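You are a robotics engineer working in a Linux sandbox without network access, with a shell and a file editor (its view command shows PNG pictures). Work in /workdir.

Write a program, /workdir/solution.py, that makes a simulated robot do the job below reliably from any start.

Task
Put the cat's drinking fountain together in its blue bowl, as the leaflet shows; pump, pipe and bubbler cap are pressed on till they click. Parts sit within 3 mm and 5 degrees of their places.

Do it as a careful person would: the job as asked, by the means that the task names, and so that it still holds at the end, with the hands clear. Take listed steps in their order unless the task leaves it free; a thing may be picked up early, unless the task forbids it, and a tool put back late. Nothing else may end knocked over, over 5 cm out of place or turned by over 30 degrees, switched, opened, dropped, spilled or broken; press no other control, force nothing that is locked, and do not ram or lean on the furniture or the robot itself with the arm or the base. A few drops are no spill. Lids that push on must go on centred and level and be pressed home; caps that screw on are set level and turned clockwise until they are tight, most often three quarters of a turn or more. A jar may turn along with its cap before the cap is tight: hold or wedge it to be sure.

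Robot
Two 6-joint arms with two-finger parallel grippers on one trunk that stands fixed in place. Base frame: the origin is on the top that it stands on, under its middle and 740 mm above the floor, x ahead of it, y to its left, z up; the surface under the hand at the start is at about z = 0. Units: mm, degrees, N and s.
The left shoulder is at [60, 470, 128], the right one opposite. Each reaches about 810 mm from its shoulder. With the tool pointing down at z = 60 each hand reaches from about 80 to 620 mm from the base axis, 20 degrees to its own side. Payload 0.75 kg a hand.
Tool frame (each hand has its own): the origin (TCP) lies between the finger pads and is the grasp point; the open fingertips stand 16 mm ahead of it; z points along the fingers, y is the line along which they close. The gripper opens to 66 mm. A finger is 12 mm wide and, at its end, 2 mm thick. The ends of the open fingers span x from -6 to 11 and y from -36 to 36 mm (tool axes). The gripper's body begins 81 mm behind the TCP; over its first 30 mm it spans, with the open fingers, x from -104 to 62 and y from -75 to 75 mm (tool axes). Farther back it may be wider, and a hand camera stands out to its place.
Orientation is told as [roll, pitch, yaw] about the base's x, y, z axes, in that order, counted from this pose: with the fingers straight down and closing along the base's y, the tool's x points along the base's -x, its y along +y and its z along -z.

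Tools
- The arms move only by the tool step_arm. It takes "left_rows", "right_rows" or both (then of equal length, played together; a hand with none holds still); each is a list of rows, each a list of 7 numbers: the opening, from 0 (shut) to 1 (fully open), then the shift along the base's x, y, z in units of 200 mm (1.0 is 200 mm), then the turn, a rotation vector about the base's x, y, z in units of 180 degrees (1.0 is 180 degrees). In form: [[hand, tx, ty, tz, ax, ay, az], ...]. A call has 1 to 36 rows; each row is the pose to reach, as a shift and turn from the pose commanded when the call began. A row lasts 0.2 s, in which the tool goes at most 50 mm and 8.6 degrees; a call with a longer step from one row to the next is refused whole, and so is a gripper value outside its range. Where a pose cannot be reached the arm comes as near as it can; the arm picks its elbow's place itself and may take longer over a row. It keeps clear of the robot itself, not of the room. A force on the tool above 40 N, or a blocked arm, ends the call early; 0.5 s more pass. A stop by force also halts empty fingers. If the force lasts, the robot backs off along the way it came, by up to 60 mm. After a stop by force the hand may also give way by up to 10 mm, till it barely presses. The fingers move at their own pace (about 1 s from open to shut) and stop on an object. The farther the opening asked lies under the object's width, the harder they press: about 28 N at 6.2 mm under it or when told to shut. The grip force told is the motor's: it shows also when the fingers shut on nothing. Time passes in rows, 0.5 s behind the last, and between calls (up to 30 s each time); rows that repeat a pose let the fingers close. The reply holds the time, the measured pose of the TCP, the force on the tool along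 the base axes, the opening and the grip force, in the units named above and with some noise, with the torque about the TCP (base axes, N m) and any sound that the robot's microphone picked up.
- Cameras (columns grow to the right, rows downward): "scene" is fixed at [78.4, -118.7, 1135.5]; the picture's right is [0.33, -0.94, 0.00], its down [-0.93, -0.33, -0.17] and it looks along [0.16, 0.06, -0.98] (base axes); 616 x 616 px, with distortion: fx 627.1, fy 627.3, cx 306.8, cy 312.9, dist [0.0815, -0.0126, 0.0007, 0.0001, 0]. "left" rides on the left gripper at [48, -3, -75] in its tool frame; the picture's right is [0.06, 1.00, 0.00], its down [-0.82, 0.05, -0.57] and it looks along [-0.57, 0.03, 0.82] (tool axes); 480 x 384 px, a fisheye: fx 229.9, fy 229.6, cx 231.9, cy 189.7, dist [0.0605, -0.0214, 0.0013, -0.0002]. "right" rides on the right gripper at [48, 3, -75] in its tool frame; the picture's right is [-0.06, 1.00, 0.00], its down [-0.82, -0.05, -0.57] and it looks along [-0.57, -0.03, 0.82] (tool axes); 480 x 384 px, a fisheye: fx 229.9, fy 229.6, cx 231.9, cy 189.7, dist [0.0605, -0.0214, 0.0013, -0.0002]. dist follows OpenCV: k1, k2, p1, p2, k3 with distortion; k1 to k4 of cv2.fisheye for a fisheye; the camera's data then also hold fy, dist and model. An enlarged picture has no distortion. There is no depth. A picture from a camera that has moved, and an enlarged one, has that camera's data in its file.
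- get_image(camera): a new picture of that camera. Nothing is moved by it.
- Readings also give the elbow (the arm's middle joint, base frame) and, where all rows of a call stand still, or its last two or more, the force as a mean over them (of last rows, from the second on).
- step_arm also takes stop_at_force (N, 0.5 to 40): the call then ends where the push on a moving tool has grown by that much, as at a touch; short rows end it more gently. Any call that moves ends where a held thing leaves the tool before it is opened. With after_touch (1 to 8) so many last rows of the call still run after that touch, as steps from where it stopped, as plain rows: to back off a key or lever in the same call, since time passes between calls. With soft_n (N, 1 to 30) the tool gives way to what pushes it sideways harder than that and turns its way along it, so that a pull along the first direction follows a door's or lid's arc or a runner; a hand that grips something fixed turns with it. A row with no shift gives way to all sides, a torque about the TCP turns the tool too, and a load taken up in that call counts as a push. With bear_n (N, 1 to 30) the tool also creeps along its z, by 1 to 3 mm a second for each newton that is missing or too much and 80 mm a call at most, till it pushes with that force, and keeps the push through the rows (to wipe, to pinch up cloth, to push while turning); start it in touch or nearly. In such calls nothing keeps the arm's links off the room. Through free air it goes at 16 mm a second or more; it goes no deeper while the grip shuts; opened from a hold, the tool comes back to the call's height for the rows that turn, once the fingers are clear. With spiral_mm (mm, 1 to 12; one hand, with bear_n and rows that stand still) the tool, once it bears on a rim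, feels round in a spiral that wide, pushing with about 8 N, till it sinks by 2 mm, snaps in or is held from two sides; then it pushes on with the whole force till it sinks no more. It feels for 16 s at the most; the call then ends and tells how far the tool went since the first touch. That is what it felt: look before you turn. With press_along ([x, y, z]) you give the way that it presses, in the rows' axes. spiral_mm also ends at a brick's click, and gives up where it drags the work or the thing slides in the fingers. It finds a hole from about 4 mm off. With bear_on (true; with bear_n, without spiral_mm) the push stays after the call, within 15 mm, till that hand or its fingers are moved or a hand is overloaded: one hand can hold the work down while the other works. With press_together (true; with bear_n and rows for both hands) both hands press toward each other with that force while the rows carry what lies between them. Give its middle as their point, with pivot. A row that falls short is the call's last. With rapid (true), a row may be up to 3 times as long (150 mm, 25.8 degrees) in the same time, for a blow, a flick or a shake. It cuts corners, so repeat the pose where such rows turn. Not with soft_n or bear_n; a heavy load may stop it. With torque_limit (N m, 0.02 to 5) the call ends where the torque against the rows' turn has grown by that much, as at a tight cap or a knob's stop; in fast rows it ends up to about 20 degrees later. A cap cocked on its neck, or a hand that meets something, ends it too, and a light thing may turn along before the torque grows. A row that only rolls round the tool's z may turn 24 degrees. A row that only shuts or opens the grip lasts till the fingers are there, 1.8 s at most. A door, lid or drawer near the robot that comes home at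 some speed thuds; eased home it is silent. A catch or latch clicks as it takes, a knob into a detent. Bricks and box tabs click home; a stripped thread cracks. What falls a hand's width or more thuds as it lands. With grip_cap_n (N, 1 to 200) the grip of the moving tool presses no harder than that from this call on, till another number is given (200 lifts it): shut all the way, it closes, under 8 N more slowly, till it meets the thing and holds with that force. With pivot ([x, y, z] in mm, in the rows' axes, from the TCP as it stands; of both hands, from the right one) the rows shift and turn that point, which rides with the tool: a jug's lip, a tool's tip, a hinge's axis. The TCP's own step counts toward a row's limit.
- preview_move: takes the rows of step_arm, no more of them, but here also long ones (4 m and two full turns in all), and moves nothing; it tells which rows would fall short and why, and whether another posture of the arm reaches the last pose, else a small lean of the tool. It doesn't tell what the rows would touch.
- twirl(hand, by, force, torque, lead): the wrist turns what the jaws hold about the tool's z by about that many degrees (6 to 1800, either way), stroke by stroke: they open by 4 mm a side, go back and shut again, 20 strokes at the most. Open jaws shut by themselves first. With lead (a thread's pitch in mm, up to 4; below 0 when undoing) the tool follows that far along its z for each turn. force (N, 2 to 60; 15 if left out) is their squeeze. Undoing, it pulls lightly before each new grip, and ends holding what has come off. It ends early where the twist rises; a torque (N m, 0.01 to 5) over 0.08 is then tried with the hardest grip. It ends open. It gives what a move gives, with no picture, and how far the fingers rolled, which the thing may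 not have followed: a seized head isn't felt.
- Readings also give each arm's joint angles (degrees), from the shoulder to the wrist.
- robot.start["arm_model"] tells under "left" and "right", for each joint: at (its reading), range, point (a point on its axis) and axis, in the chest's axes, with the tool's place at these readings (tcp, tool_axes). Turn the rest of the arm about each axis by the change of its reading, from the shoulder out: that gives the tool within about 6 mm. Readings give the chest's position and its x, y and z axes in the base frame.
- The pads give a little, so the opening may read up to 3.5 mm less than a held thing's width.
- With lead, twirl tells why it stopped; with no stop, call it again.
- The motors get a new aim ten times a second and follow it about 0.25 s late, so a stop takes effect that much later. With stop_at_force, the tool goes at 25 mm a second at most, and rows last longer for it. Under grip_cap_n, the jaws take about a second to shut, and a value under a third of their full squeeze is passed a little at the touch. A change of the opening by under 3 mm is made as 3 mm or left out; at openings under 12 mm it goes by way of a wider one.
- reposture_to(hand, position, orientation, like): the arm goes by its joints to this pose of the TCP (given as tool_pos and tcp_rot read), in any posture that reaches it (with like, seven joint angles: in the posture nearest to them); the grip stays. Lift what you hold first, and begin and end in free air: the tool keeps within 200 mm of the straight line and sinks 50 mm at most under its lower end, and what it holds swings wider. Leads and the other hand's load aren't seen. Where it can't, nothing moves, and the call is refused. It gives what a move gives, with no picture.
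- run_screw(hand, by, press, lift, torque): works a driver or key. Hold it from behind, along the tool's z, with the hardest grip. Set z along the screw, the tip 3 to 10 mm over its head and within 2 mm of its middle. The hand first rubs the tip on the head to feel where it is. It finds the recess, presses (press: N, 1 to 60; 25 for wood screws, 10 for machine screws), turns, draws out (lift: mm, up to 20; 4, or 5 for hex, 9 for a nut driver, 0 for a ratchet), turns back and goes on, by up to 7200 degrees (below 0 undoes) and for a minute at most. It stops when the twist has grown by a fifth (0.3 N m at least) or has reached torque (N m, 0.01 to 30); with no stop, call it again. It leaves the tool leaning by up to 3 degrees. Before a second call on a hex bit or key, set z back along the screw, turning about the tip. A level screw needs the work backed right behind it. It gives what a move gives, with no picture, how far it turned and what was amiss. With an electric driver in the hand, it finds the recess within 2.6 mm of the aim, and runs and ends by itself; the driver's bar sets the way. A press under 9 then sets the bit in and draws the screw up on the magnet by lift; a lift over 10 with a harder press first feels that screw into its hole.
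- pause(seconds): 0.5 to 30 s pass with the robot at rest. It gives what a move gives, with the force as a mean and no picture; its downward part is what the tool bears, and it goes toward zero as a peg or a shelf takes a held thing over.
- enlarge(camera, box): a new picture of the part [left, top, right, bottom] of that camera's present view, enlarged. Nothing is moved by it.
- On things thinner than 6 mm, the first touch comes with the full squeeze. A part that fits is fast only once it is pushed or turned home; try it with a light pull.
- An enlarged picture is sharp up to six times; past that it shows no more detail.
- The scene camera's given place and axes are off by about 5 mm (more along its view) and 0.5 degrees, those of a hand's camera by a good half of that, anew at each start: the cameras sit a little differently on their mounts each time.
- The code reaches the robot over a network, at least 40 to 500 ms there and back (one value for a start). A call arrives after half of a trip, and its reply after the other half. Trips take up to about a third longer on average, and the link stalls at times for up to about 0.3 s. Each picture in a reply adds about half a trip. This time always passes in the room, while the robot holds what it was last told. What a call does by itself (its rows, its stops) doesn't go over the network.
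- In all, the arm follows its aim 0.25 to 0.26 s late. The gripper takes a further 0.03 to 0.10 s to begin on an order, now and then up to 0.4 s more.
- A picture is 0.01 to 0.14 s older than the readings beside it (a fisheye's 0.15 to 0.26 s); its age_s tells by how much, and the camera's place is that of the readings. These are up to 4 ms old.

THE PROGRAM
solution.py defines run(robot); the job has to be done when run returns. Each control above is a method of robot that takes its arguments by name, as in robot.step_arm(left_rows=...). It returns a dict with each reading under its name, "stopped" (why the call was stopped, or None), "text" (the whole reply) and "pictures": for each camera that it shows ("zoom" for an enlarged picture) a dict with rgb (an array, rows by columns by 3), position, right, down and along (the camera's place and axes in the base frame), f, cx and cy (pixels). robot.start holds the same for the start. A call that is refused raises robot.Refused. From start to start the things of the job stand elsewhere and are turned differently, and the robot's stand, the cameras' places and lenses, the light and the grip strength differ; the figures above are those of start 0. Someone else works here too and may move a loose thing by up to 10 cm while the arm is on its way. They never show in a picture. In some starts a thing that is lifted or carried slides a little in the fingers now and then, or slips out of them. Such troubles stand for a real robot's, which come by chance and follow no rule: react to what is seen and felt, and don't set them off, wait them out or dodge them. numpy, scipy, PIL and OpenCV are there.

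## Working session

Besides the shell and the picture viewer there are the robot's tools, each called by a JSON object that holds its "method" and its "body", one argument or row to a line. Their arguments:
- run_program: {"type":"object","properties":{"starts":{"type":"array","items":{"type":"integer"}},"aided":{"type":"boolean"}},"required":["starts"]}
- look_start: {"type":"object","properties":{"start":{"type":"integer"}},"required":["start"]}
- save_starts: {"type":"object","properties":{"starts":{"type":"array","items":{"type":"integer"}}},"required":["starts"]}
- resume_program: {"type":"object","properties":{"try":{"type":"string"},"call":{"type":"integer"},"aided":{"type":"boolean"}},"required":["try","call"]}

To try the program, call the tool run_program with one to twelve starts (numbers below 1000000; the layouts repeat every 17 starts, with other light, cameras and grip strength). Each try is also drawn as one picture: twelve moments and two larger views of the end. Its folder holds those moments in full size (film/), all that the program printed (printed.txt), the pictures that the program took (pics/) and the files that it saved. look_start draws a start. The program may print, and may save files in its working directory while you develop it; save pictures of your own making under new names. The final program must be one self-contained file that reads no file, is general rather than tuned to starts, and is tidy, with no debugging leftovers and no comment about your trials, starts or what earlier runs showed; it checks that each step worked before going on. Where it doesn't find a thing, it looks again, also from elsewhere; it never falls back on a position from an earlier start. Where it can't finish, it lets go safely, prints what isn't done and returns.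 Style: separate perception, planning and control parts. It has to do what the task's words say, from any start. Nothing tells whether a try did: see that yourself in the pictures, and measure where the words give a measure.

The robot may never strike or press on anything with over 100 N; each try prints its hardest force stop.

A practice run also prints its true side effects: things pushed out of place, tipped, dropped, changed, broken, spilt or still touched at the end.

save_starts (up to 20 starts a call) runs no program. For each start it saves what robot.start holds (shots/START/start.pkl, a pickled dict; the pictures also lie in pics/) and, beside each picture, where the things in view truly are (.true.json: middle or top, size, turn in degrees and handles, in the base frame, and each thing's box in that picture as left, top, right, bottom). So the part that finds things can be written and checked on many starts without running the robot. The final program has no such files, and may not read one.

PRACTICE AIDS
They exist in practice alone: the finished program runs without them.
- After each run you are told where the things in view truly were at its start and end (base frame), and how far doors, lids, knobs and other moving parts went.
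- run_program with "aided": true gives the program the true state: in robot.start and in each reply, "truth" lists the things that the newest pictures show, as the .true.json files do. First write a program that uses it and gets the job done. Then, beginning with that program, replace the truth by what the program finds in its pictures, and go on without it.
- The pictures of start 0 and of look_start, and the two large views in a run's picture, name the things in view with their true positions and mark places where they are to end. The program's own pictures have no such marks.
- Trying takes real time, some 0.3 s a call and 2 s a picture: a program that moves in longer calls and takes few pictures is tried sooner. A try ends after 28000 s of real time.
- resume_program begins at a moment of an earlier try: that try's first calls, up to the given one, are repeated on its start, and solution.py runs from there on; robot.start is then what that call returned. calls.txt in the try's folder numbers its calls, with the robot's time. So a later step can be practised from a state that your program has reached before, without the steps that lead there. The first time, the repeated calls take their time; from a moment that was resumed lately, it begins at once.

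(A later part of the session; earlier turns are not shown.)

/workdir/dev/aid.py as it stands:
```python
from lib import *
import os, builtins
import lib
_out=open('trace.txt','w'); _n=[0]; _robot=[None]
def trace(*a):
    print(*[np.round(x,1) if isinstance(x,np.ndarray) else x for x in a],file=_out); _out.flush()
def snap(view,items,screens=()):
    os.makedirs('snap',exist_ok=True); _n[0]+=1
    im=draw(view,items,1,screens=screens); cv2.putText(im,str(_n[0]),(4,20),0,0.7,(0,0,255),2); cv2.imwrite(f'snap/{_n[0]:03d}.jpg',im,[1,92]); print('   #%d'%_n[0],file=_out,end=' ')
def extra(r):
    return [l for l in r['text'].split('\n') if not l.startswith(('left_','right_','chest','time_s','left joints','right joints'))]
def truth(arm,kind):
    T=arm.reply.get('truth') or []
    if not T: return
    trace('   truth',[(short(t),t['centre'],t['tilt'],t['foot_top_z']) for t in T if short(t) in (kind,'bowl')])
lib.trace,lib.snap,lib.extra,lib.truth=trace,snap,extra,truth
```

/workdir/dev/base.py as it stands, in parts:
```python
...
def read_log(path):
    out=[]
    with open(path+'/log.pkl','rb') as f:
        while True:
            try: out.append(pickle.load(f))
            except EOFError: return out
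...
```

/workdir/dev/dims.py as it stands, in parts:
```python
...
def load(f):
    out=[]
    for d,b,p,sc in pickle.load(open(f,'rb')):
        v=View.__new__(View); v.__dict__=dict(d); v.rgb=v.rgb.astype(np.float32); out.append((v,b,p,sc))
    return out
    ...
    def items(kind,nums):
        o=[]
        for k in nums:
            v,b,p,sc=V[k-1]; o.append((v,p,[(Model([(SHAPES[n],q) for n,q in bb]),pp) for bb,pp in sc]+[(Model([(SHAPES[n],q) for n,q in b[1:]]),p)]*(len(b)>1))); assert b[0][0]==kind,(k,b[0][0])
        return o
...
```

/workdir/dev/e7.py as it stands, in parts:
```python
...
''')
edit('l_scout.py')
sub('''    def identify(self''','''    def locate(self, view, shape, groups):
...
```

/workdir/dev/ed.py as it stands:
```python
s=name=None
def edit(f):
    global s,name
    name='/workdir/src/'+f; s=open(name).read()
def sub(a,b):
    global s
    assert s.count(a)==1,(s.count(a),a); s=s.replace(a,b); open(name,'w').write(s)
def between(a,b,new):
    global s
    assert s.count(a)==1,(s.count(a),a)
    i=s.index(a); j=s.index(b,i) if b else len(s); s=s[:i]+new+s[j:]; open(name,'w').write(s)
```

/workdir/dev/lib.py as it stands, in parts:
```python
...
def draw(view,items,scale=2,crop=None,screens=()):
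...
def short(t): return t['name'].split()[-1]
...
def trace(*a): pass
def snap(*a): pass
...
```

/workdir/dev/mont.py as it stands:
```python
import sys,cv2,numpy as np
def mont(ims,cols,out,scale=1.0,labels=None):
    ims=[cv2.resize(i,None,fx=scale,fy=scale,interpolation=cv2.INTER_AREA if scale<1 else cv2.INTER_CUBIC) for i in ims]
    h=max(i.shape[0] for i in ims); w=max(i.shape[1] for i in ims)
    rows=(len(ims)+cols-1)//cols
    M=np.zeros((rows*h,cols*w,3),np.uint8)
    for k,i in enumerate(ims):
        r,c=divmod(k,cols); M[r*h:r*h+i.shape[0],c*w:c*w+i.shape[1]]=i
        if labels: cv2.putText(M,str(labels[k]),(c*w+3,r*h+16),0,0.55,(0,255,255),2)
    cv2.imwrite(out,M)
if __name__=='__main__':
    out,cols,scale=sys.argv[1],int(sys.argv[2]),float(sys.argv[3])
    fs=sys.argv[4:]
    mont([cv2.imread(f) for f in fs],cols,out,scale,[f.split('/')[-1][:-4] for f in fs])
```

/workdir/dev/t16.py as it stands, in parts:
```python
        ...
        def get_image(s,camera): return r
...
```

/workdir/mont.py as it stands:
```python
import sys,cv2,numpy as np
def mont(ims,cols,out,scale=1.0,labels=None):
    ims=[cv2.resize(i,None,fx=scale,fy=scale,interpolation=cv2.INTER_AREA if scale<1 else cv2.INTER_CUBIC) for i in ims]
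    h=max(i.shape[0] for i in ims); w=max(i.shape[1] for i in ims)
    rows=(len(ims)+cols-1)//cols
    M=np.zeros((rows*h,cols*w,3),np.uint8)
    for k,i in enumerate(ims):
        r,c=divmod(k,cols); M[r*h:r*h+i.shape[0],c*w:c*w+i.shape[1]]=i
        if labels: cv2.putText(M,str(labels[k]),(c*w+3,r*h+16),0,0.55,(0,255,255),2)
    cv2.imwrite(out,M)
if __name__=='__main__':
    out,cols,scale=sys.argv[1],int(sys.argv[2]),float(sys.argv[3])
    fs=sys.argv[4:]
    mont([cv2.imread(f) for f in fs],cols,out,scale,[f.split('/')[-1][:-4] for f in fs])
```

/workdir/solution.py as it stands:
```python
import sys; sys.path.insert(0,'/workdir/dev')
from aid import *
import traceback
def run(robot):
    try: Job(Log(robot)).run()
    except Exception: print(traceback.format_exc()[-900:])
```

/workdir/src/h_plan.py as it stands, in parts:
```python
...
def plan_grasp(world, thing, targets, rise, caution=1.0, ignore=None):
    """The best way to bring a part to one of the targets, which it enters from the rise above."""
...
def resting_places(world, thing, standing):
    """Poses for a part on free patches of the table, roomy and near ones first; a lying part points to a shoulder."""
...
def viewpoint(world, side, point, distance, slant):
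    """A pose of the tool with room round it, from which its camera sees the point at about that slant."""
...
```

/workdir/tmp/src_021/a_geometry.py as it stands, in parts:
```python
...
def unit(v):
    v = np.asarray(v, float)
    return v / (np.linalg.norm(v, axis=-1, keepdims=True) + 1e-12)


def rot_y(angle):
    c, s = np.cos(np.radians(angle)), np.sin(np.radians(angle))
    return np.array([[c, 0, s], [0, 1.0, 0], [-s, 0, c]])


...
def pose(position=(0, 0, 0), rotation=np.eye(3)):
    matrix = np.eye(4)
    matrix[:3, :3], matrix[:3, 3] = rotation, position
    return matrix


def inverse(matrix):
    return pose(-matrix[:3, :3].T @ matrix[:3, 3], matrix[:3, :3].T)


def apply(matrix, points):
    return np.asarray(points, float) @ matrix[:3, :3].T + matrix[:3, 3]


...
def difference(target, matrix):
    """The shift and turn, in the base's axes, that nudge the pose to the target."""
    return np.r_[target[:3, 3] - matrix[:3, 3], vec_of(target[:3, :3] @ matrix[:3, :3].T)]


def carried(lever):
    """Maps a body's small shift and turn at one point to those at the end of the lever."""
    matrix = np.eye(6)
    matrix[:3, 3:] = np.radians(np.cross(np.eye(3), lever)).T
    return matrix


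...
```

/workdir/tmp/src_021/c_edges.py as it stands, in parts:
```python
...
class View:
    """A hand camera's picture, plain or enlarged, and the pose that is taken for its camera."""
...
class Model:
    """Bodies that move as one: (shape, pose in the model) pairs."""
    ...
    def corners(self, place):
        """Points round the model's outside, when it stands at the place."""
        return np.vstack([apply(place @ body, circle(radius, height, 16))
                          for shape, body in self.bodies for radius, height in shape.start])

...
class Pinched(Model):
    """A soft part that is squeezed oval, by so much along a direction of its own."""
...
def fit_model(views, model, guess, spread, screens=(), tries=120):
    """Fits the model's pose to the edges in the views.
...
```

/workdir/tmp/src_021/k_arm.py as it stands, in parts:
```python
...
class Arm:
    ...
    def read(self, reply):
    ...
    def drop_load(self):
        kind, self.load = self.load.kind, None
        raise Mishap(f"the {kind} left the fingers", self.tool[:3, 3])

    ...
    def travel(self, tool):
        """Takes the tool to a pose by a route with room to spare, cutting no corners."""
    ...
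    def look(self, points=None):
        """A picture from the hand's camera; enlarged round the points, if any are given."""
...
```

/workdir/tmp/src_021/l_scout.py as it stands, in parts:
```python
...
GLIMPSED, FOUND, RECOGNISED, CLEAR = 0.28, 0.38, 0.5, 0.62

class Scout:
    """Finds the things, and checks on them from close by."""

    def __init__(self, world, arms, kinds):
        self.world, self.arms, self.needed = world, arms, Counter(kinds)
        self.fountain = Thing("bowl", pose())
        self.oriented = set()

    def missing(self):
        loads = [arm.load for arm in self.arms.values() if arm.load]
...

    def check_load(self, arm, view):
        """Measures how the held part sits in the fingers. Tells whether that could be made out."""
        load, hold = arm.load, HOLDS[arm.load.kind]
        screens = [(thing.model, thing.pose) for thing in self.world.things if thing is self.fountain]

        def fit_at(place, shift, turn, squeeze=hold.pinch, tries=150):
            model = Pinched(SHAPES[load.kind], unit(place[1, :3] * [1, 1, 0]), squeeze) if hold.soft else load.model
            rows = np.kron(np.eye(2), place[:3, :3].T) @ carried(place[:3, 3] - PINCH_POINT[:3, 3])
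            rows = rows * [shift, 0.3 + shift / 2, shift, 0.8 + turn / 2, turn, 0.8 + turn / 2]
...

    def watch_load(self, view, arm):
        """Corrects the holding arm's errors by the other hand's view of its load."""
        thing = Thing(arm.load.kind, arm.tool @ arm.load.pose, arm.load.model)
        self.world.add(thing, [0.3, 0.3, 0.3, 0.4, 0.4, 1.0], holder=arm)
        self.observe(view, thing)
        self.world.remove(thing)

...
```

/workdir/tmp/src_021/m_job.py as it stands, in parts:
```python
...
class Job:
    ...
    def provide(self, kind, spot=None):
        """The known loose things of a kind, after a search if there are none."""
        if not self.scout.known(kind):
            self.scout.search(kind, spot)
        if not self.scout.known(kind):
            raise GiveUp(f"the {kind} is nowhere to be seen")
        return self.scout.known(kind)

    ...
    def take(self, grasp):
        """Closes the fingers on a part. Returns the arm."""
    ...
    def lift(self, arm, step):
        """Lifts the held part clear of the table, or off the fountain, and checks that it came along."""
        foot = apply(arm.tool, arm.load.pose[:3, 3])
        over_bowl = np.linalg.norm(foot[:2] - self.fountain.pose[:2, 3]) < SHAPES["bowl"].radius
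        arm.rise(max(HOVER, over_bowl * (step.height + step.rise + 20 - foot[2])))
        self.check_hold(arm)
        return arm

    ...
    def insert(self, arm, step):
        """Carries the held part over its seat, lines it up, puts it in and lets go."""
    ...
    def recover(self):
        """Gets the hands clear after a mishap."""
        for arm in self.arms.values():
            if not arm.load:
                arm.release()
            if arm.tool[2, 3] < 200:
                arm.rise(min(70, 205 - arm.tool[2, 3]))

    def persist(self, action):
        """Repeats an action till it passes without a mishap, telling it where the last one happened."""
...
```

```bash
cd /workdir && cat dev/replay.py; cat dev/base.py | head -60; sed -n 95,230p src/c_edges.py
```

```text
import os,sys; sys.path.insert(0,'/workdir/dev'); os.chdir('/workdir/tmp/rp')
from aid import *
import aid,copy
class Replay:
    def __init__(s,run): s.L=read_log('/workdir/runs/'+run); s.start=s.L[0][2]; s.i=0
    def __getattr__(s,n):
        def call(**k):
            s.i+=1; m,kk,r=s.L[s.i]; assert m==n,(s.i,m,n); return r
        return call
if __name__=='__main__':
    V=[]
    def keep(view,items,screens=()): V.append((copy.copy(view),list(items[0][0].bodies),items[0][1],[(Model(m.bodies),p) for m,p in screens]))
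    lib.snap=keep
    job=Job(Replay(sys.argv[1])); aided_survey(job)
    for step in STEPS: job.fit(step)
    names={id(v):k for k,v in SHAPES.items()}
    out=[]
    for v,b,p,sc in V:
        v.rgb=v.rgb.astype(np.uint8); out.append((v.__dict__,[(names[id(s)],q) for s,q in b],p,[([(names[id(s)],q) for s,q in m.bodies],pp) for m,pp in sc]))
    pickle.dump(out,open('/workdir/dev/views009.pkl','wb')); print(len(out))
import numpy as np, cv2, pickle, json
from scipy.spatial.transform import Rotation as Rot
R0=np.diag([-1.,1.,-1.])
class Cam:
    def __init__(s,p):
        s.pos=np.array(p['position'],float)
        R=np.array([p['right'],p['down'],p['along']],float).T
        u,_,v=np.linalg.svd(R); s.R=u@v
        s.fx=p['f']; s.fy=p.get('fy',p['f']); s.cx=p['cx']; s.cy=p['cy']
        s.model=p.get('model','pinhole'); s.dist=np.array(p.get('dist',[0]*5),float)
        s.rgb=p.get('rgb')
    def proj_c(s,P):
        x,y,z=P[...,0],P[...,1],P[...,2]
        if s.model=='fisheye':
            r=np.hypot(x,y)+1e-9; th=np.arctan2(r,z); t2=th*th; k=s.dist
            d=th*(1+t2*(k[0]+t2*(k[1]+t2*(k[2]+t2*k[3]))))/r
            a,b=x*d,y*d
        else:
            a,b=x/z,y/z
            if s.model=='radial':
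                k1,k2,p1,p2,k3=s.dist; r2=a*a+b*b; f=1+r2*(k1+r2*(k2+r2*k3))
                a,b=a*f+2*p1*a*b+p2*(r2+2*a*a), b*f+p1*(r2+2*b*b)+2*p2*a*b
        return np.stack([s.fx*a+s.cx,s.fy*b+s.cy],-1)
    def proj(s,P): return s.proj_c((np.asarray(P,float)-s.pos)@s.R)
def load(path):
    p=json.load(open(path+'.json')); p['rgb']=cv2.imread(path+'.png')[...,::-1].copy(); return p
def pose_of(r,side):
    return np.array(r[side+'_tool_pos'],float), Rot.from_euler('xyz',r[side+'_tcp_rot'],degrees=True).as_matrix()@R0
def rows_to(d,rv,g=1.0,step=40,hold=0):
    d=np.array(d,float); rv=np.array(rv,float)
    n=int(max(1,np.ceil(np.linalg.norm(d)/step),np.ceil(np.linalg.norm(rv)/8)))
    rows=[[g,*(d*(i+1)/n/200),*(rv*(i+1)/n/180)] for i in range(n)]
    return rows+[rows[-1]]*hold
def move(robot,last,side,p,R,g=1.0,**k):
    p0,Ra=pose_of(last,side)
    rv=Rot.from_matrix(R@Ra.T).as_rotvec(degrees=True)
    return robot.step_arm(**{side+'_rows':rows_to(np.array(p)-p0,rv,g)},**k)
def orient(heading,tilt=0,spin=0):
    # tool down, camera on the side opposite to heading; tilt leans the fingers toward the heading
    return Rot.from_euler('z',heading,degrees=True).as_matrix()@Rot.from_euler('y',-tilt,degrees=True).as_matrix()@Rot.from_euler('z',spin,degrees=True).as_matrix()@R0

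def rz(a): c,s=np.cos(np.radians(a)),np.sin(np.radians(a)); return np.array([[c,-s,0],[s,c,0],[0,0,1.]])
def ry(a): c,s=np.cos(np.radians(a)),np.sin(np.radians(a)); return np.array([[c,0,s],[0,1.,0],[-s,0,c]])
L1,L2,L3,BEND=305.9,300.0,199.7,11.24
SH={'left':np.array([60,470,128.]),'right':np.array([60,-470,128.])}
def canon(r,side):
    q=np.delete(np.array(r[side+'_joint angles']),2)
    return q*([-1,1,1,-1,1,-1] if side=='left' else 1)
def fk(side,q,full=False):
    A=rz(q[0]); e=SH[side]+A@ry(q[1]+BEND)@[0,0,L1]; B=A@ry(q[1]+q[2]); w=e+B[:,2]*L2
    C=B@rz(q[3]); D=C@ry(q[4]); E=D@rz(q[5]); p=w+E[:,2]*L3
    if full: return p,E,np.array([SH[side],SH[side],e,w,w,w]),np.array([[0,0,1.],A[:,1],A[:,1],B[:,2],C[:,1],D[:,2]])
    return p,E
def ik(side,p,R,near=None):
    w=p-R[:,2]*L3-SH[side]; d=np.linalg.norm(w)
    if d>L1+L2-0.5 or d<20: return None
    q0=np.degrees(np.arctan2(w[1],w[0])); t=np.degrees(np.arctan2(np.hypot(w[0],w[1]),w[2]))
    a=np.degrees(np.arccos((L1*L1+d*d-L2*L2)/(2*L1*d))); b=np.degrees(np.arccos((L2*L2+d*d-L1*L1)/(2*L2*d)))
    q1=t-a-BEND; q2=t+b-q1; M=(rz(q0)@ry(t+b)).T@R
    q4=np.degrees(np.arccos(np.clip(M[2,2],-1,1))); q3=np.degrees(np.arctan2(M[1,2],M[0,2])); q5=np.degrees(np.arctan2(M[2,1],-M[2,0]))
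        seen = ~self.hides(points + 0.02 * unit(eye - points), eye)
        return points[seen], tangents[seen], weights[seen]


class Pinched(Model):
    """A soft part that is squeezed oval, by so much along a direction of its own."""

    def __init__(self, shape, direction, squeeze):
        super().__init__([(shape, pose())])
        across, strain = np.cross(UP, direction), squeeze / (2 * shape.radius)
        self.stretch = np.eye(3) + strain * (0.3 * np.outer(across, across) - np.outer(direction, direction))

    def outline(self, eye, focal):
        points, tangents, weights = super().outline(np.linalg.solve(self.stretch, eye), focal)
        return points @ self.stretch, unit(tangents @ self.stretch), weights


class EdgeProbe:
    """The picture's edges across each edge point of a model at a given pose."""

    STEP = 0.5

    def __init__(self, view, model, place, reach, screens=()):
        to_camera = inverse(view.pose) @ place
        eye = inverse(to_camera)[:3, 3]
        points, tangents, weights = model.outline(eye, view.focal[0])
        keep = view.shows(view.pixels(apply(to_camera, points)))
        for screen, screen_place in screens:
            back = inverse(screen_place) @ place
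            keep[keep] = ~screen.hides(apply(back, points[keep]), apply(back, eye))
        self.points, tangents, self.weights = points[keep], tangents[keep], weights[keep]
        self.count = len(self.points)
        if self.count < 8:
            self.count = 0
            return

        def image_of(p):
            return view.pixels(apply(to_camera, p))

        self.pixels = image_of(self.points)
        along = unit(image_of(self.points + 0.05 * tangents) - self.pixels)
        self.normals = along[:, ::-1] * [1, -1]
        moves = [np.tile(axis, (self.count, 1)) for axis in np.eye(3)]
        moves += [np.radians(np.cross(axis, self.points)) for axis in np.eye(3)]
        self.slopes = np.stack([((image_of(self.points + 0.01 * move) - self.pixels) * self.normals).sum(1) * 100
                                for move in moves], 1)
        self.offsets = np.arange(-reach, reach + 0.1, self.STEP)
        line = self.pixels[:, None] + self.offsets[:, None] * self.normals[:, None]
        colour = np.mean([sample(view.rgb, line + side * along[:, None]) for side in (-1.6, 0, 1.6)], 0)
        change = np.linalg.norm(ndimage.gaussian_filter1d(colour, 1.3, axis=1, order=1), axis=2) / self.STEP
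        change *= view.shows(line)
        left, middle, right = change[:, :-2], change[:, 1:-1], change[:, 2:]
        row, column = np.nonzero((middle > left) & (middle >= right) & (left > 0) & (right > 0))
        a, b, c = left[row, column], middle[row, column], right[row, column]
        contrast = b / (ndimage.uniform_filter1d(colour.mean(2), 7, axis=1)[row, column + 1] + 25)
        self.peaks = np.zeros(change.shape)
        self.places = np.tile(self.offsets, (self.count, 1))
        self.peaks[row, column + 1] = contrast ** 2 / (contrast ** 2 + 0.07 ** 2)
        self.places[row, column + 1] += self.STEP * 0.5 * (a - c) / (a - 2 * b + c)

    def attraction(self, width):
        """For each offset of each point: how well its best edge suits, and where that edge lies."""
        best, target = np.zeros(self.peaks.shape), np.zeros(self.peaks.shape)
        span = int(np.ceil(2.5 * width / self.STEP))
        peaks, places = (np.pad(table, ((0, 0), (span, span))) for table in (self.peaks, self.places))
        for start in range(2 * span + 1):
            window = slice(start, start + len(self.offsets))
            suits = peaks[:, window] * np.exp(-0.5 * ((places[:, window] - self.offsets) / width) ** 2)
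            better = suits > best
            best[better], target[better] = suits[better], places[:, window][better]
        return best, target

    def pull(self, tables, changes):
        index = np.round((changes @ self.slopes.T - self.offsets[0]) / self.STEP).astype(int)
        inside = (index >= 0) & (index < len(self.offsets))
        rows, index = np.arange(self.count), np.where(inside, index, 0)
        return tables[0][rows, index] * inside * self.weights, tables[1][rows, index]


class Fit:
    """A model's fitted pose, the edges' information and pull there, and the share of edges found."""

    def __init__(self, place, information, pull, support, count):
        self.pose, self.information, self.pull = place, information, pull
        self.support, self.count = support, count


EDGE_NOISE = 1.5


def fit_model(views, model, guess, spread, screens=(), tries=120):
    """Fits the model's pose to the edges in the views.

    spread is the doubt in the guess: a 6 x 6 covariance or six deviations, in the model's axes.
    screens are (model, pose) pairs that may hide it. Many starting poses are tried at once.
    """
    spread = np.asarray(spread, float)
    covariance = np.diag(spread ** 2) if spread.ndim == 1 else spread
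    covariance = covariance + 1e-6 * np.eye(6)
    prior = np.linalg.inv(covariance)
    scatter = np.random.default_rng(0).multivariate_normal(np.zeros(6), covariance, tries)
    scatter[0] = 0
    place = guess
    for stage in range(3):
        probes = [EdgeProbe(view, model, place, 4, screens) for view in views]
        views_used = [view for view, probe in zip(views, probes) if probe.count]
        probes = [probe for probe in probes if probe.count]
        if not probes:
            return Fit(guess, np.zeros((6, 6)), np.zeros(6), 0.0, 0)
        changes, widths = np.zeros((1, 6)), (1.0, 0.7, 0.7)
        if stage < 2:
            changes = scatter
            doubt = max(np.percentile((scatter @ probe.slopes.T).std(0), 80) for probe in probes)
            if stage == 1:
                changes, doubt = scatter[:tries // 3] * min(1, 2.0 / (doubt + 1e-6)), min(doubt, 2.0)
            probes = [EdgeProbe(view, model, place, int(min(2.5 * doubt + 4, 60)), screens) for view in views_used]
            widths = np.geomspace(np.clip(doubt / 3, 1.0, 4.0), 0.8, 4)
        so_far = six_of(inverse(guess) @ place)
        for width in widths:
            tables = [probe.attraction(width) for probe in probes]
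            for _ in range(4):
                information, push = np.zeros((len(changes), 6, 6)), np.zeros((len(changes), 6))
                score = np.zeros(len(changes))
                for probe, table in zip(probes, tables):
                    weight, target = probe.pull(table, changes)
                    pairs = (probe.slopes[:, :, None] * probe.slopes[:, None, :]).reshape(-1, 36)
                    information += (weight @ pairs).reshape(-1, 6, 6) / EDGE_NOISE ** 2
                    push += (weight * target) @ probe.slopes / EDGE_NOISE ** 2
                    score += weight.sum(1)
                changes = np.linalg.solve(information + prior, (push - prior @ so_far)[..., None])[..., 0]
        total = changes + so_far
        best = np.argmax(score - 0.5 * ((total @ prior) * total).sum(1))
        place = place @ twist(changes[best])
    weight_sum = sum(probe.weights.sum() for probe in probes)
    return Fit(place, information[best], prior @ total[best], score[best] / weight_sum,
               sum(probe.count for probe in probes))
```

```bash
cd /workdir/dev && cat > t27.py <<'E'
# replay a run with the code it had; keep the scout, arm and view at each check of a held part
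import glob,sys,os,copy,pickle
run=sys.argv[1]; kinds=sys.argv[2].split(',')
os.makedirs('/workdir/tmp/rp',exist_ok=True); os.chdir('/workdir/tmp/rp'); sys.path.insert(0,'/workdir/dev')
from lib import *
import lib
for f in sorted(glob.glob('/workdir/tmp/src_021/[a-z]_*.py')): exec(compile("\n".join("" if l.endswith("# final") else l for l in open(f).read().split("\n")),f,"exec"),lib.__dict__)
class Replay:
    class Refused(Exception): pass
    def __init__(s,run): s.L=read_log('/workdir/runs/'+run); s.start=s.L[0][2]; s.i=0
    def __getattr__(s,n):
        def call(**k):
            s.i+=1; m,kk,r=s.L[s.i]; assert m==n,(s.i,m,n); return r
        return call
out=[]; old=lib.Scout.check_load; names={id(v):k for k,v in lib.SHAPES.items()}
def hook(self,arm,view):
    if arm.load.kind in kinds:
        out.append(dict(kind=arm.load.kind,load=arm.load.pose.copy(),view=dict(view.__dict__),fp=self.fountain.pose.copy(),fb=[(names[id(s)],p) for s,p in self.fountain.model.bodies]))
        pickle.dump(out,open('/workdir/tmp/loads_%s.pkl'%run,'wb'))
    elif out and arm.load.kind=='tray': sys.exit()
    return old(self,arm,view)
lib.Scout.check_load=hook
lib.Job(Replay(run)).run()
E
export OMP_NUM_THREADS=1; (python t27.py 021_start1909 pipe &) ; python t27.py 021_start1101 pipe; sleep 10; ls -la ../tmp/loads_*; sed -n 1,60p ../src/c_edges.py
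```

```text
# ======================================================================================
# Perception: pictures, and fitting known edges to them.
# ======================================================================================

FISHEYE_RADIUS = 258


class View:
    """A hand camera's picture, plain or enlarged, and the pose that is taken for its camera."""

    def __init__(self, picture):
        self.rgb = picture["rgb"].astype(np.float32)
        self.size = np.array(self.rgb.shape[1::-1])
        self.focal = np.array([picture["f"], picture.get("fy", picture["f"])])
        self.centre = np.array([picture["cx"], picture["cy"]])
        self.fisheye, self.dist = picture.get("model") == "fisheye", picture.get("dist")
        u, _, vt = np.linalg.svd(np.array([picture["right"], picture["down"], picture["along"]]).T)
        self.pose = pose(picture["position"], u @ vt)
        self.clear = np.ones(self.rgb.shape[:2], np.uint8)
        if self.fisheye:
            self.clear[:] = 0
            cv2.circle(self.clear, tuple(int(c) for c in self.centre), FISHEYE_RADIUS, 1, -1)

    def bent(self, angle):
        """How far from the centre, in focal lengths, a ray at this angle to the axis shows."""
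        if self.fisheye:
            angle = np.minimum(angle, 1.6)
            return angle * np.polyval([*self.dist[::-1], 1], angle ** 2)
        return np.tan(np.minimum(angle, 1.35))

    def pixels(self, points):
        """Where points, given in the camera's frame, show in the picture."""
        r = np.linalg.norm(points[..., :2], axis=-1, keepdims=True) + 1e-9
        return points[..., :2] / r * self.bent(np.arctan2(r, points[..., 2:])) * self.focal + self.centre

    def project(self, points):
        return self.pixels(apply(inverse(self.pose), points))

    def ground(self, pixels, height):
        """Where the pixels' rays meet a level plane."""
        flat = (pixels - self.centre) / self.focal
        angles = np.linspace(0, 1.35, 400)
        angle = np.interp(np.linalg.norm(flat, axis=-1, keepdims=True), self.bent(angles), angles)
        rays = np.concatenate([unit(flat) * np.sin(angle), np.cos(angle)], -1) @ self.pose[:3, :3].T
        return self.pose[:3, 3] + rays * (height - self.pose[2, 3]) / np.minimum(rays[..., 2:], -1e-3)

    def shows(self, pixels):
        u, v = np.moveaxis(np.round(pixels).astype(int), -1, 0)
        inside = (u > 1) & (v > 1) & (u < self.size[0] - 2) & (v < self.size[1] - 2)
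        return inside & (self.clear[np.where(inside, v, 0), np.where(inside, u, 0)] > 0)

    def cover(self, points):
        """The mask of the convex outline round the points."""
        mask = np.zeros_like(self.clear)
        cv2.fillConvexPoly(mask, cv2.convexHull(self.project(points).round().astype(np.int32)), 1)
        return mask > 0

Traceback (most recent call last):
  File "/workdir/dev/t27.py", line 23, in <module>
    lib.Job(Replay(run)).run()
            ~~~~~~^^^^^
  File "/workdir/dev/t27.py", line 10, in __init__
    def __init__(s,run): s.L=read_log('/workdir/runs/'+run); s.start=s.L[0][2]; s.i=0
                                      ~~~~~~~~~~~~~~~~^~~~
TypeError: can only concatenate str (not "function") to str
Traceback (most recent call last):
  File "/workdir/dev/t27.py", line 23, in <module>
    lib.Job(Replay(run)).run()
            ~~~~~~^^^^^
  File "/workdir/dev/t27.py", line 10, in __init__
    def __init__(s,run): s.L=read_log('/workdir/runs/'+run); s.start=s.L[0][2]; s.i=0
                                      ~~~~~~~~~~~~~~~~^~~~
TypeError: can only concatenate str (not "function") to str
ls: cannot access '../tmp/loads_*': No such file or directory
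```

```bash
cd /workdir/dev && sed -i 's/^run=sys.argv\[1\]/RUN=sys.argv[1]/; s/%run,/%RUN,/; s/Replay(run))/Replay(RUN))/' t27.py && export OMP_NUM_THREADS=1; (python t27.py 021_start1909 pipe 2>&1 | tail -3 &) ; python t27.py 021_start1101 pipe 2>&1 | tail -3; sleep 10; ls -la ../tmp/loads_*
```

```text
Looking again: the pipe has turned in the fingers.
Looking again: the pipe has turned in the fingers.
Looking again: the part could not be made out in the fingers.
Looking again: the pipe left the fingers.
-rw-r--r-- 1 agent agent 14982712 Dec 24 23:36 ../tmp/loads_021_start1101.pkl
-rw-r--r-- 1 agent agent 14982712 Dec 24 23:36 ../tmp/loads_021_start1909.pkl
```

```bash
cd /workdir/dev && cat > t28.py <<'E'
from lib import *
import time
ims=[]
for RUN,idx in (('021_start1909',(1,2,3)),('021_start1101',(1,))):
    D=pickle.load(open('../tmp/loads_%s.pkl'%RUN,'rb'))
    for i in idx:
        d=D[i]; view=View.__new__(View); view.__dict__=d['view']; model=Model([(SHAPES['pipe'],pose())])
        screens=[(Model([(SHAPES[k],p) for k,p in d['fb']]),d['fp'])]
        def fit_at(place,shift,turn,tries=150):
            rows = np.kron(np.eye(2), place[:3, :3].T) @ carried(place[:3, 3] - PINCH_POINT[:3, 3])
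            rows = rows * [shift, 0.3 + shift / 2, shift, 0.8 + turn / 2, turn, 0.8 + turn / 2]
            return fit_model([view], model, view.tool @ place, rows @ rows.T, screens, tries)
        t=time.time(); R=[]
        for pv,sl in product(range(-100,101,10),(0,-9)):
            f=fit_at(PINCH_POINT @ pose(rotation=rot_y(pv)) @ inverse(PINCH_POINT) @ d['load']@pose(UP*sl),3,4)
            P=inverse(view.tool)@f.pose
            R.append((f.support,f.count,pv,sl,np.degrees(np.arctan2(P[0,2],-P[2,2])),apply(inverse(P),PINCH_POINT[:3,3]),f))
        R.sort(key=lambda r:-r[0]); P=d['load']
        print(RUN,i,'was %.0f'%np.degrees(np.arctan2(P[0,2],-P[2,2])),apply(inverse(P),PINCH_POINT[:3,3]),'count',fit_at(P,.8,1.6).count,'%.1fs'%(time.time()-t))
        for r in R[:6]: print('   %.2f %d piv %d sl %d -> %.0f'%r[:5],r[5])
        ims.append(cv2.resize(draw(view,[(model,R[0][-1].pose)],1,screens=screens),(380,380)))
cv2.imwrite('../tmp/a.png',np.hstack(ims))
E
python t28.py
```

```text
021_start1909 1 was 63 [ 2.96  0.46 71.53] count 172 2.8s
   0.50 146 piv 30 sl -9 -> 32 [ 4.23  0.13 78.41]
   0.42 108 piv 80 sl 0 -> -18 [ 1.73  2.41 70.57]
   0.41 105 piv 80 sl -9 -> -16 [ 3.52  2.94 80.75]
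   0.40 90 piv 90 sl -9 -> -22 [ 3.12  2.74 81.54]
   0.40 129 piv 60 sl -9 -> -6 [-0.4   1.89 82.57]
   0.39 97 piv 90 sl 0 -> -23 [ 3.32  2.84 74.52]
021_start1909 2 was 32 [ 4.52  0.27 70.91] count 182 2.8s
   0.79 200 piv 40 sl -9 -> -8 [-5.28  0.63 82.4 ]
   0.63 180 piv 10 sl 0 -> 21 [ 2.55  1.63 71.5 ]
   0.60 174 piv 10 sl -9 -> 21 [ 2.53  1.72 80.49]
   0.59 193 piv 30 sl -9 -> -8 [-5.07  0.66 73.86]
   0.53 198 piv 40 sl 0 -> -10 [-4.45  0.75 69.15]
   0.46 198 piv 50 sl -9 -> -14 [ 2.66  2.84 80.83]
021_start1909 3 was -10 [-4.45  0.75 69.15] count 145 2.4s
   0.74 150 piv 0 sl -9 -> -8 [-6.06  0.4  82.91]
   0.74 150 piv -10 sl -9 -> -8 [-6.07  0.4  82.9 ]
   0.57 146 piv 0 sl 0 -> -10 [-5.75  0.35 74.89]
   0.54 142 piv -10 sl 0 -> -7 [-6.76  0.37 72.49]
   0.51 143 piv 10 sl -9 -> -12 [-4.19  0.3  77.16]
   0.45 147 piv 10 sl 0 -> -15 [-1.92 -0.05 67.97]
021_start1101 1 was 76 [ 3.52  0.02 70.8 ] count 362 4.4s
   0.56 86 piv -100 sl 0 -> 172 [ 2.68  1.79 78.53]
   0.42 212 piv 50 sl 0 -> 31 [-2.14 -0.88 71.17]
   0.37 140 piv -80 sl -9 -> 154 [ 7.4   0.31 81.51]
   0.35 213 piv -100 sl -9 -> -178 [ 0.59  1.22 69.76]
   0.35 152 piv -70 sl -9 -> 148 [ 7.12  0.32 80.68]
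   0.33 137 piv 40 sl 0 -> 31 [-2.06  0.39 71.25]
```

View /workdir/tmp/a.png

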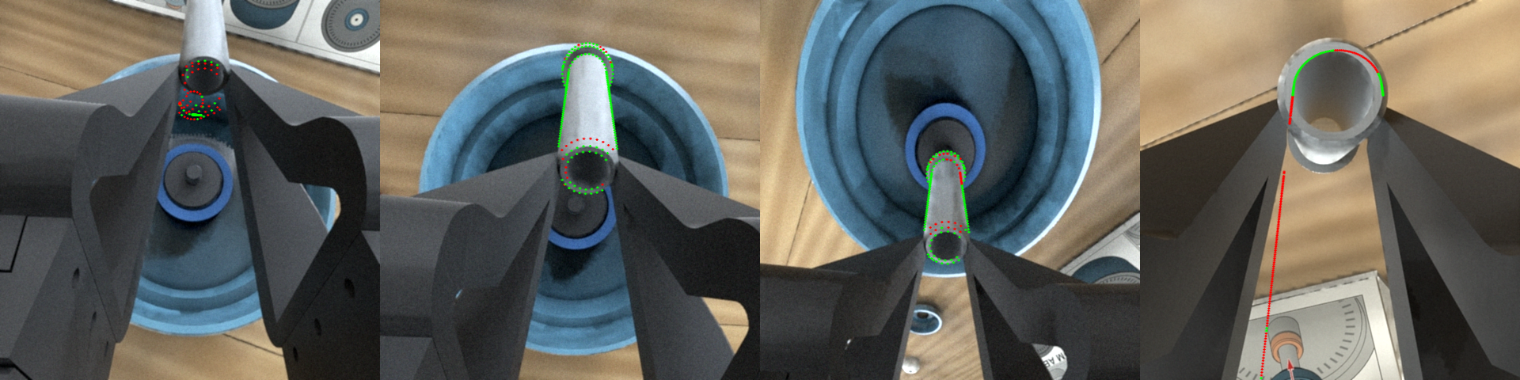

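```bash
cd /workdir/dev && python - <<'E'
s=open('t28.py').read()
s=s.replace("        for r in R[:6]:","""        R=[r for r in R if abs(r[4])<120]; R2=[]
        for r in R[:4]:
            f=r[-1]
            for it in range(2): f=fit_at(inverse(view.tool)@f.pose,3,4)
            P=inverse(view.tool)@f.pose
            R2.append((f.support,f.count,r[2],r[3],np.degrees(np.arctan2(P[0,2],-P[2,2])),apply(inverse(P),PINCH_POINT[:3,3]),f))
        R=sorted(R2,key=lambda r:-r[0])
        for r in R[:6]:""").replace("product(range(-100,101,10),(0,-9))","product(range(-100,101,8),(0,-9))")
open('t28.py','w').write(s)
E
python t28.py
```

```text
021_start1909 1 was 63 [ 2.96  0.46 71.53] count 172 3.5s
   0.43 93 piv 92 sl -9 -> -21 [ 3.38  2.97 80.1 ]
   0.42 109 piv 76 sl -9 -> -14 [ 3.61  2.95 80.74]
   0.42 103 piv 84 sl 0 -> -21 [ 3.47  3.04 71.53]
   0.41 91 piv 84 sl -9 -> -23 [ 3.99  3.15 80.26]
021_start1909 2 was 32 [ 4.52  0.27 70.91] count 182 3.4s
   0.79 200 piv 44 sl -9 -> -8 [-5.33  0.63 82.35]
   0.79 200 piv 36 sl -9 -> -8 [-5.34  0.63 82.33]
   0.79 200 piv 28 sl -9 -> -8 [-5.34  0.63 82.33]
   0.34 80 piv 12 sl -9 -> 22 [ 1.52  1.03 79.86]
021_start1909 3 was -10 [-4.45  0.75 69.15] count 145 2.9s
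   0.74 150 piv -12 sl -9 -> -8 [-5.93  0.41 83.15]
   0.74 150 piv 4 sl -9 -> -8 [-5.94  0.41 83.13]
   0.74 150 piv -4 sl -9 -> -8 [-5.93  0.41 83.16]
   0.66 133 piv -44 sl -9 -> 27 [-5.01  1.   78.99]
021_start1101 1 was 76 [ 3.52  0.02 70.8 ] count 362 5.6s
   0.65 310 piv 44 sl 0 -> 33 [-3.99  0.13 71.99]
   0.21 342 piv -12 sl 0 -> 87 [ 0.66  0.24 74.94]
   0.11 135 piv 52 sl -9 -> 28 [ 7.98  1.85 81.97]
   0.10 261 piv 52 sl 0 -> 27 [ 9.36  7.57 71.19]
```

```bash
cd /workdir/dev && python - <<'E'
from ed import *
edit('l_scout.py')
between('    def check_load(self','    def watch_load','''    def fit_load(self, view, load, place, shift, turn, squeeze=None, tries=150):
        """A held part's edges fitted to its hand's view, near a place in the fingers."""
        model = Pinched(SHAPES[load.kind], unit(place[1, :3] * [1, 1, 0]), squeeze) if squeeze else load.model
        rows = np.kron(np.eye(2), place[:3, :3].T) @ carried(place[:3, 3] - PINCH_POINT[:3, 3])
        rows = rows * [shift, 0.3 + shift / 2, shift, 0.8 + turn / 2, turn, 0.8 + turn / 2]
        screens = [(thing.model, thing.pose) for thing in self.world.things if thing is self.fountain]
        return fit_model([view], model, view.tool @ place, rows @ rows.T, screens, tries)

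    def fit_slipped(self, arm):
        """The best fits of a held part that may have swung and slid far in the fingers."""
        load, places = arm.load, slipped_poses(arm.load)
        view = arm.look(np.vstack([load.model.corners(arm.tool @ place) for place in places]))
        for count in (4, 2, 2):
            fits = sorted((self.fit_load(view, load, place, 3, 4) for place in places), key=lambda fit: -fit.support)
            places = [inverse(view.tool) @ fit.pose for fit in fits[:count]]
        snap(view, [(load.model, fits[0].pose)])  # dev
        return fits

    def check_load(self, arm, view):
        """Measures how the held part sits in the fingers. Tells whether that could be made out."""
        load, hold = arm.load, HOLDS[arm.load.kind]
        fit, *wider = (self.fit_load(view, load, load.pose, *doubt, hold.pinch) for doubt in ((0.8, 1.6), (4, 6)))
        if fit.count < 60:
            return True
        if max(fit.support, wider[0].support) < CLEAR and not hold.soft:
            wider += self.fit_slipped(arm)
        best = max(wider, key=lambda option: option.support * (option.count > 60))
        if best.support > max(fit.support + 0.08, FOUND * (not hold.soft)):
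            fit = best
        if hold.soft:
            fits = [self.fit_load(view, load, inverse(view.tool) @ fit.pose, 1.5, 1.6, share * hold.pinch, tries=30)
                    for share in (0.35, 0.7, 1.0, 1.25, 1.5)]
            trace("squeeze", ["%.2f" % f.support for f in fits])  # dev
            fit = max(fits, key=lambda option: option.support)
        snap(view, [(load.model, fit.pose)])  # dev
        trace("load", load.kind, "%.2f %.2f" % (fit.support, best.support), len(wider), fit.count, difference(fit.pose, view.tool @ load.pose), arm.gap)  # dev
        if hold.soft and fit.support < 0.2:
            arm.drop_load()
        if not hold.soft and fit.support < FOUND:
            return False
        load.pose = inverse(view.tool) @ fit.pose
        return True

''')
sub('''class Scout:
''','''def slipped_poses(load):
    """Poses to which a held part may have swung and slid; a long one swings far, but not up into the hand."""
    shape = SHAPES[load.kind]
    swing, slides = (96, (0, -9, 9)) if shape.height > 4 * shape.radius else (40, (0,))
    places = [PINCH_POINT @ pose(rotation=rot_y(pivot)) @ inverse(PINCH_POINT) @ load.pose @ pose(UP * slide)
              for pivot, slide in product(range(-swing, swing + 1, 8), slides)]
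    middle = UP * shape.height / 2
    return [place for place in places if apply(place, middle)[2] > apply(load.pose, middle)[2] - 15]


class Scout:
''')
E
grep -h " load " ../runs/02[012]*/trace.txt ../runs/018*/trace.txt | awk '{k=$3; c=$7; if(!(k in lo)||c<lo[k])lo[k]=c; if(c>hi[k])hi[k]=c} END{for(k in lo)print k,lo[k],hi[k]}'
```

```text
cap 71 285
dish 249 396
pipe 137 417
pod 80 491
pump 186 631
ring 191 719
cup 358 696
tray 698 1157
sleeve 195 467
```

```bash
cd /workdir && cat > dev/sol_drop.py <<'E'
import sys; sys.path.insert(0,'/workdir/dev')
from aid import *
import traceback
class Drop(Job):
    def run(self):
        self.persist(self.survey)
        for kind in ('pump','pod','cup','cap'):
            st=[s for s in STEPS if s.kind==kind][0]; out=[]; spot=None
            for n in range(4):
              try:
                th=self.provide(kind,spot)[0]; here=th.pose[:3,3].copy()
                P=[p for p in resting_places(self.world,th,True) if 70<np.linalg.norm(p[:3,3]-here)<200][:3]
                g=next(filter(None,(plan_grasp(self.world,th,P,20,c) for c in CAUTIONS)),None)
                arm=self.lift(self.take(g),st); d=g.target[:3,3]-here; L=np.linalg.norm(d); k=max(3,int(L/30)+1)
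                rows=[[float(i>=k-2),*map(float,(d/(k-.3)*(i+1)+UP*(10*n/k)*2*(i+1))/200),0,0,0] for i in range(k+1)]
                arm.load=None; arm.opening=66; arm.read(self.robot.step_arm(**{arm.side+'_rows':rows})); arm.slack=np.zeros(6)
                self.robot.pause(seconds=1); spot=g.target[:3,3]
                arm.travel(viewpoint(self.world,arm.side,spot,300,8)); r=self.robot.get_image(camera=arm.side)
                t=min((t for t in r['truth'] if short(t)==kind),key=lambda t:np.linalg.norm(t['centre']-spot))
                out.append((round(t['tilt']),round(np.linalg.norm((t['centre']-spot)[:2])),t['centre'][2]))
                if t['tilt']>20: break
              except (Mishap,GiveUp) as m:
                out.append(m.args[0]); self.recover()
            print(kind,out)
def run(robot):
    try: Drop(Log(robot)).run()
    except Exception: print(traceback.format_exc()[-900:])
E
cp dev/sol_drop.py solution.py
```

```text
(no output)
```

{"method": "run_program", "body": {
  "starts": [53,44,36],
  "aided": true
}}

```text
start 53: the program ran to its end; ended at 379 s after 291 calls; force stops 0; side effects: none; picture: runs/024_start53/film.png
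truly, at the start (base frame, mm): fountain bowl middle [369.0, 63.0, 40.0], turned -90.0 degrees; foam sleeve middle [99.0, -3.0, 13.0], turned 35.0 degrees; filter tray middle [350.0, 409.0, 12.0], turned 14.0 degrees; filter pod middle [158.0, -190.0, 9.0], turned 89.0 degrees; filter pod middle [235.0, 72.0, 9.0], turned 49.0 degrees; filter pod middle [459.0, -72.0, 9.0], turned 154.0 degrees; drinking dish middle [290.0, -381.0, 10.0], turned 159.0 degrees; seal ring middle [363.0, -72.0, 5.0], turned -180.0 degrees; spill cup middle [322.0, -175.0, 10.0], turned -167.0 degrees; water pump middle [193.0, -124.0, 24.0], turned -71.0 degrees; riser pipe middle [522.0, 288.0, 11.0], turned 48.0 degrees; bubbler cap middle [471.0, -360.0, 12.0], turned 138.0 degrees
truly, at the end (base frame, mm): fountain bowl middle [369.0, 63.0, 40.0], turned -90.0 degrees; foam sleeve middle [99.0, -3.0, 13.0], turned 35.0 degrees; filter tray middle [350.0, 409.0, 12.0], turned 14.0 degrees; filter pod middle [186.0, -183.0, 9.0], turned 87.0 degrees; filter pod middle [229.0, 40.0, 9.0], turned 59.0 degrees; filter pod middle [466.0, -171.0, 20.0], turned 116.0 degrees; drinking dish middle [290.0, -381.0, 10.0], turned 159.0 degrees; seal ring middle [363.0, -72.0, 5.0], turned -180.0 degrees; spill cup middle [373.0, -168.0, 10.0], turned -161.0 degrees; water pump middle [285.0, -88.0, 24.0], turned -74.0 degrees; riser pipe middle [522.0, 288.0, 11.0], turned 48.0 degrees; bubbler cap middle [393.0, -349.0, 12.0], turned 117.0 degrees; leaflet middle [623.0, -2.0, 133.0], turned -87.0 degrees
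pump [(0, 73, 24.0), (0, 35, 24.0), (0, 58, 24.0), (0, 43, 24.0)]
pod [(0, 49, 9.0), (0, 59, 9.0), (0, 49, 9.0), (90, 54, 20.0)]
cup [(0, 69, 10.0), (0, 61, 10.0), (0, 48, 10.0), (0, 62, 10.0)]
cap [(0, 54, 12.0), (0, 73, 12.0), (0, 51, 12.0), (180, 78, 12.0)]

start 44: the program ran to its end; ended at 331 s after 256 calls; force stops 0; side effects: none; picture: runs/024_start44/film.png
truly, at the start (base frame, mm): fountain bowl middle [255.0, -20.0, 40.0], turned -90.0 degrees; foam sleeve middle [95.0, 78.0, 13.0], turned 167.0 degrees; filter tray middle [206.0, 298.0, 12.0], turned -115.0 degrees; filter pod middle [124.0, -183.0, 9.0], turned 42.0 degrees; filter pod middle [340.0, 131.0, 9.0], turned -2.0 degrees; filter pod middle [111.0, -57.0, 9.0], turned -154.0 degrees; drinking dish middle [226.0, -383.0, 10.0], turned 179.0 degrees; seal ring middle [382.0, -23.0, 5.0], turned 42.0 degrees; spill cup middle [395.0, -427.0, 10.0], turned 100.0 degrees; water pump middle [463.0, 351.0, 24.0], turned -50.0 degrees; riser pipe middle [219.0, 135.0, 11.0], turned 27.0 degrees; bubbler cap middle [238.0, -239.0, 12.0], turned 16.0 degrees; leaflet middle [543.0, 18.0, 133.0], turned -89.0 degrees
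truly, at the end (base frame, mm): fountain bowl middle [255.0, -20.0, 40.0], turned -90.0 degrees; foam sleeve middle [95.0, 78.0, 13.0], turned 167.0 degrees; filter tray middle [206.0, 298.0, 12.0], turned -115.0 degrees; filter pod middle [280.0, -179.0, 9.0], turned 43.0 degrees; filter pod middle [352.0, 159.0, 9.0], turned -3.0 degrees; filter pod middle [205.0, -145.0, 9.0], turned -153.0 degrees; drinking dish middle [226.0, -383.0, 10.0], turned 179.0 degrees; seal ring middle [382.0, -23.0, 5.0], turned 42.0 degrees; spill cup middle [408.0, -322.0, 10.0], turned 106.0 degrees; water pump middle [417.0, 322.0, 24.0], turned -48.0 degrees; riser pipe middle [219.0, 135.0, 11.0], turned 27.0 degrees; bubbler cap middle [300.0, -146.0, 16.0], turned 30.0 degrees; leaflet middle [543.0, 18.0, 133.0], turned -89.0 degrees
pump [(0, 69, 24.0), (0, 67, 24.0), (0, 58, 24.0), (0, 65, 24.0)]
pod [(0, 68, 9.0), (0, 53, 9.0), (0, 35, 9.0), (0, 55, 9.0)]
cup [(0, 60, 10.0), (0, 51, 10.0), (0, 49, 10.0), (0, 73, 10.0)]
cap [(0, 58, 12.0), (0, 48, 12.0), (90, 81, 16.0)]

start 36: the program ran to its end; ended at 302 s after 251 calls; force stops 0; side effects: none; picture: runs/024_start36/film.png
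truly, at the start (base frame, mm): fountain bowl middle [369.0, 63.0, 40.0], turned -90.0 degrees; foam sleeve middle [99.0, -3.0, 13.0], turned 35.0 degrees; filter tray middle [350.0, 409.0, 12.0], turned 14.0 degrees; filter pod middle [158.0, -190.0, 9.0], turned 89.0 degrees; filter pod middle [235.0, 72.0, 9.0], turned 49.0 degrees; filter pod middle [459.0, -72.0, 9.0], turned 154.0 degrees; drinking dish middle [290.0, -381.0, 10.0], turned 159.0 degrees; seal ring middle [363.0, -72.0, 5.0], turned -180.0 degrees; spill cup middle [322.0, -175.0, 10.0], turned -167.0 degrees; water pump middle [193.0, -124.0, 24.0], turned -71.0 degrees; riser pipe middle [522.0, 288.0, 11.0], turned 48.0 degrees; bubbler cap middle [471.0, -360.0, 12.0], turned 138.0 degrees; leaflet middle [623.0, -2.0, 133.0], turned -87.0 degrees
truly, at the end (base frame, mm): fountain bowl middle [369.0, 63.0, 40.0], turned -90.0 degrees; foam sleeve middle [99.0, -3.0, 13.0], turned 35.0 degrees; filter tray middle [350.0, 409.0, 12.0], turned 14.0 degrees; filter pod middle [188.0, -184.0, 9.0], turned 80.0 degrees; filter pod middle [229.0, 47.0, 9.0], turned 62.0 degrees; filter pod middle [448.0, -81.0, 9.0], turned 154.0 degrees; drinking dish middle [290.0, -381.0, 10.0], turned 159.0 degrees; seal ring middle [363.0, -72.0, 5.0], turned -180.0 degrees; spill cup middle [370.0, -209.0, 10.0], turned -156.0 degrees; water pump middle [238.0, -70.0, 24.0], turned -67.0 degrees; riser pipe middle [522.0, 288.0, 11.0], turned 48.0 degrees; bubbler cap middle [328.0, -274.0, 12.0], turned -150.0 degrees; leaflet middle [623.0, -2.0, 133.0], turned -87.0 degrees
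pump [(0, 72, 24.0), (0, 30, 24.0), 'the pump is not where it was', (0, 65, 24.0)]
pod [(0, 55, 9.0), (0, 57, 9.0), (0, 71, 9.0), (0, 59, 9.0)]
cup [(0, 62, 10.0), (0, 51, 10.0), (0, 64, 10.0), (0, 45, 10.0)]
cap [(0, 46, 12.0), (0, 48, 12.0), (180, 97, 12.0)]
```

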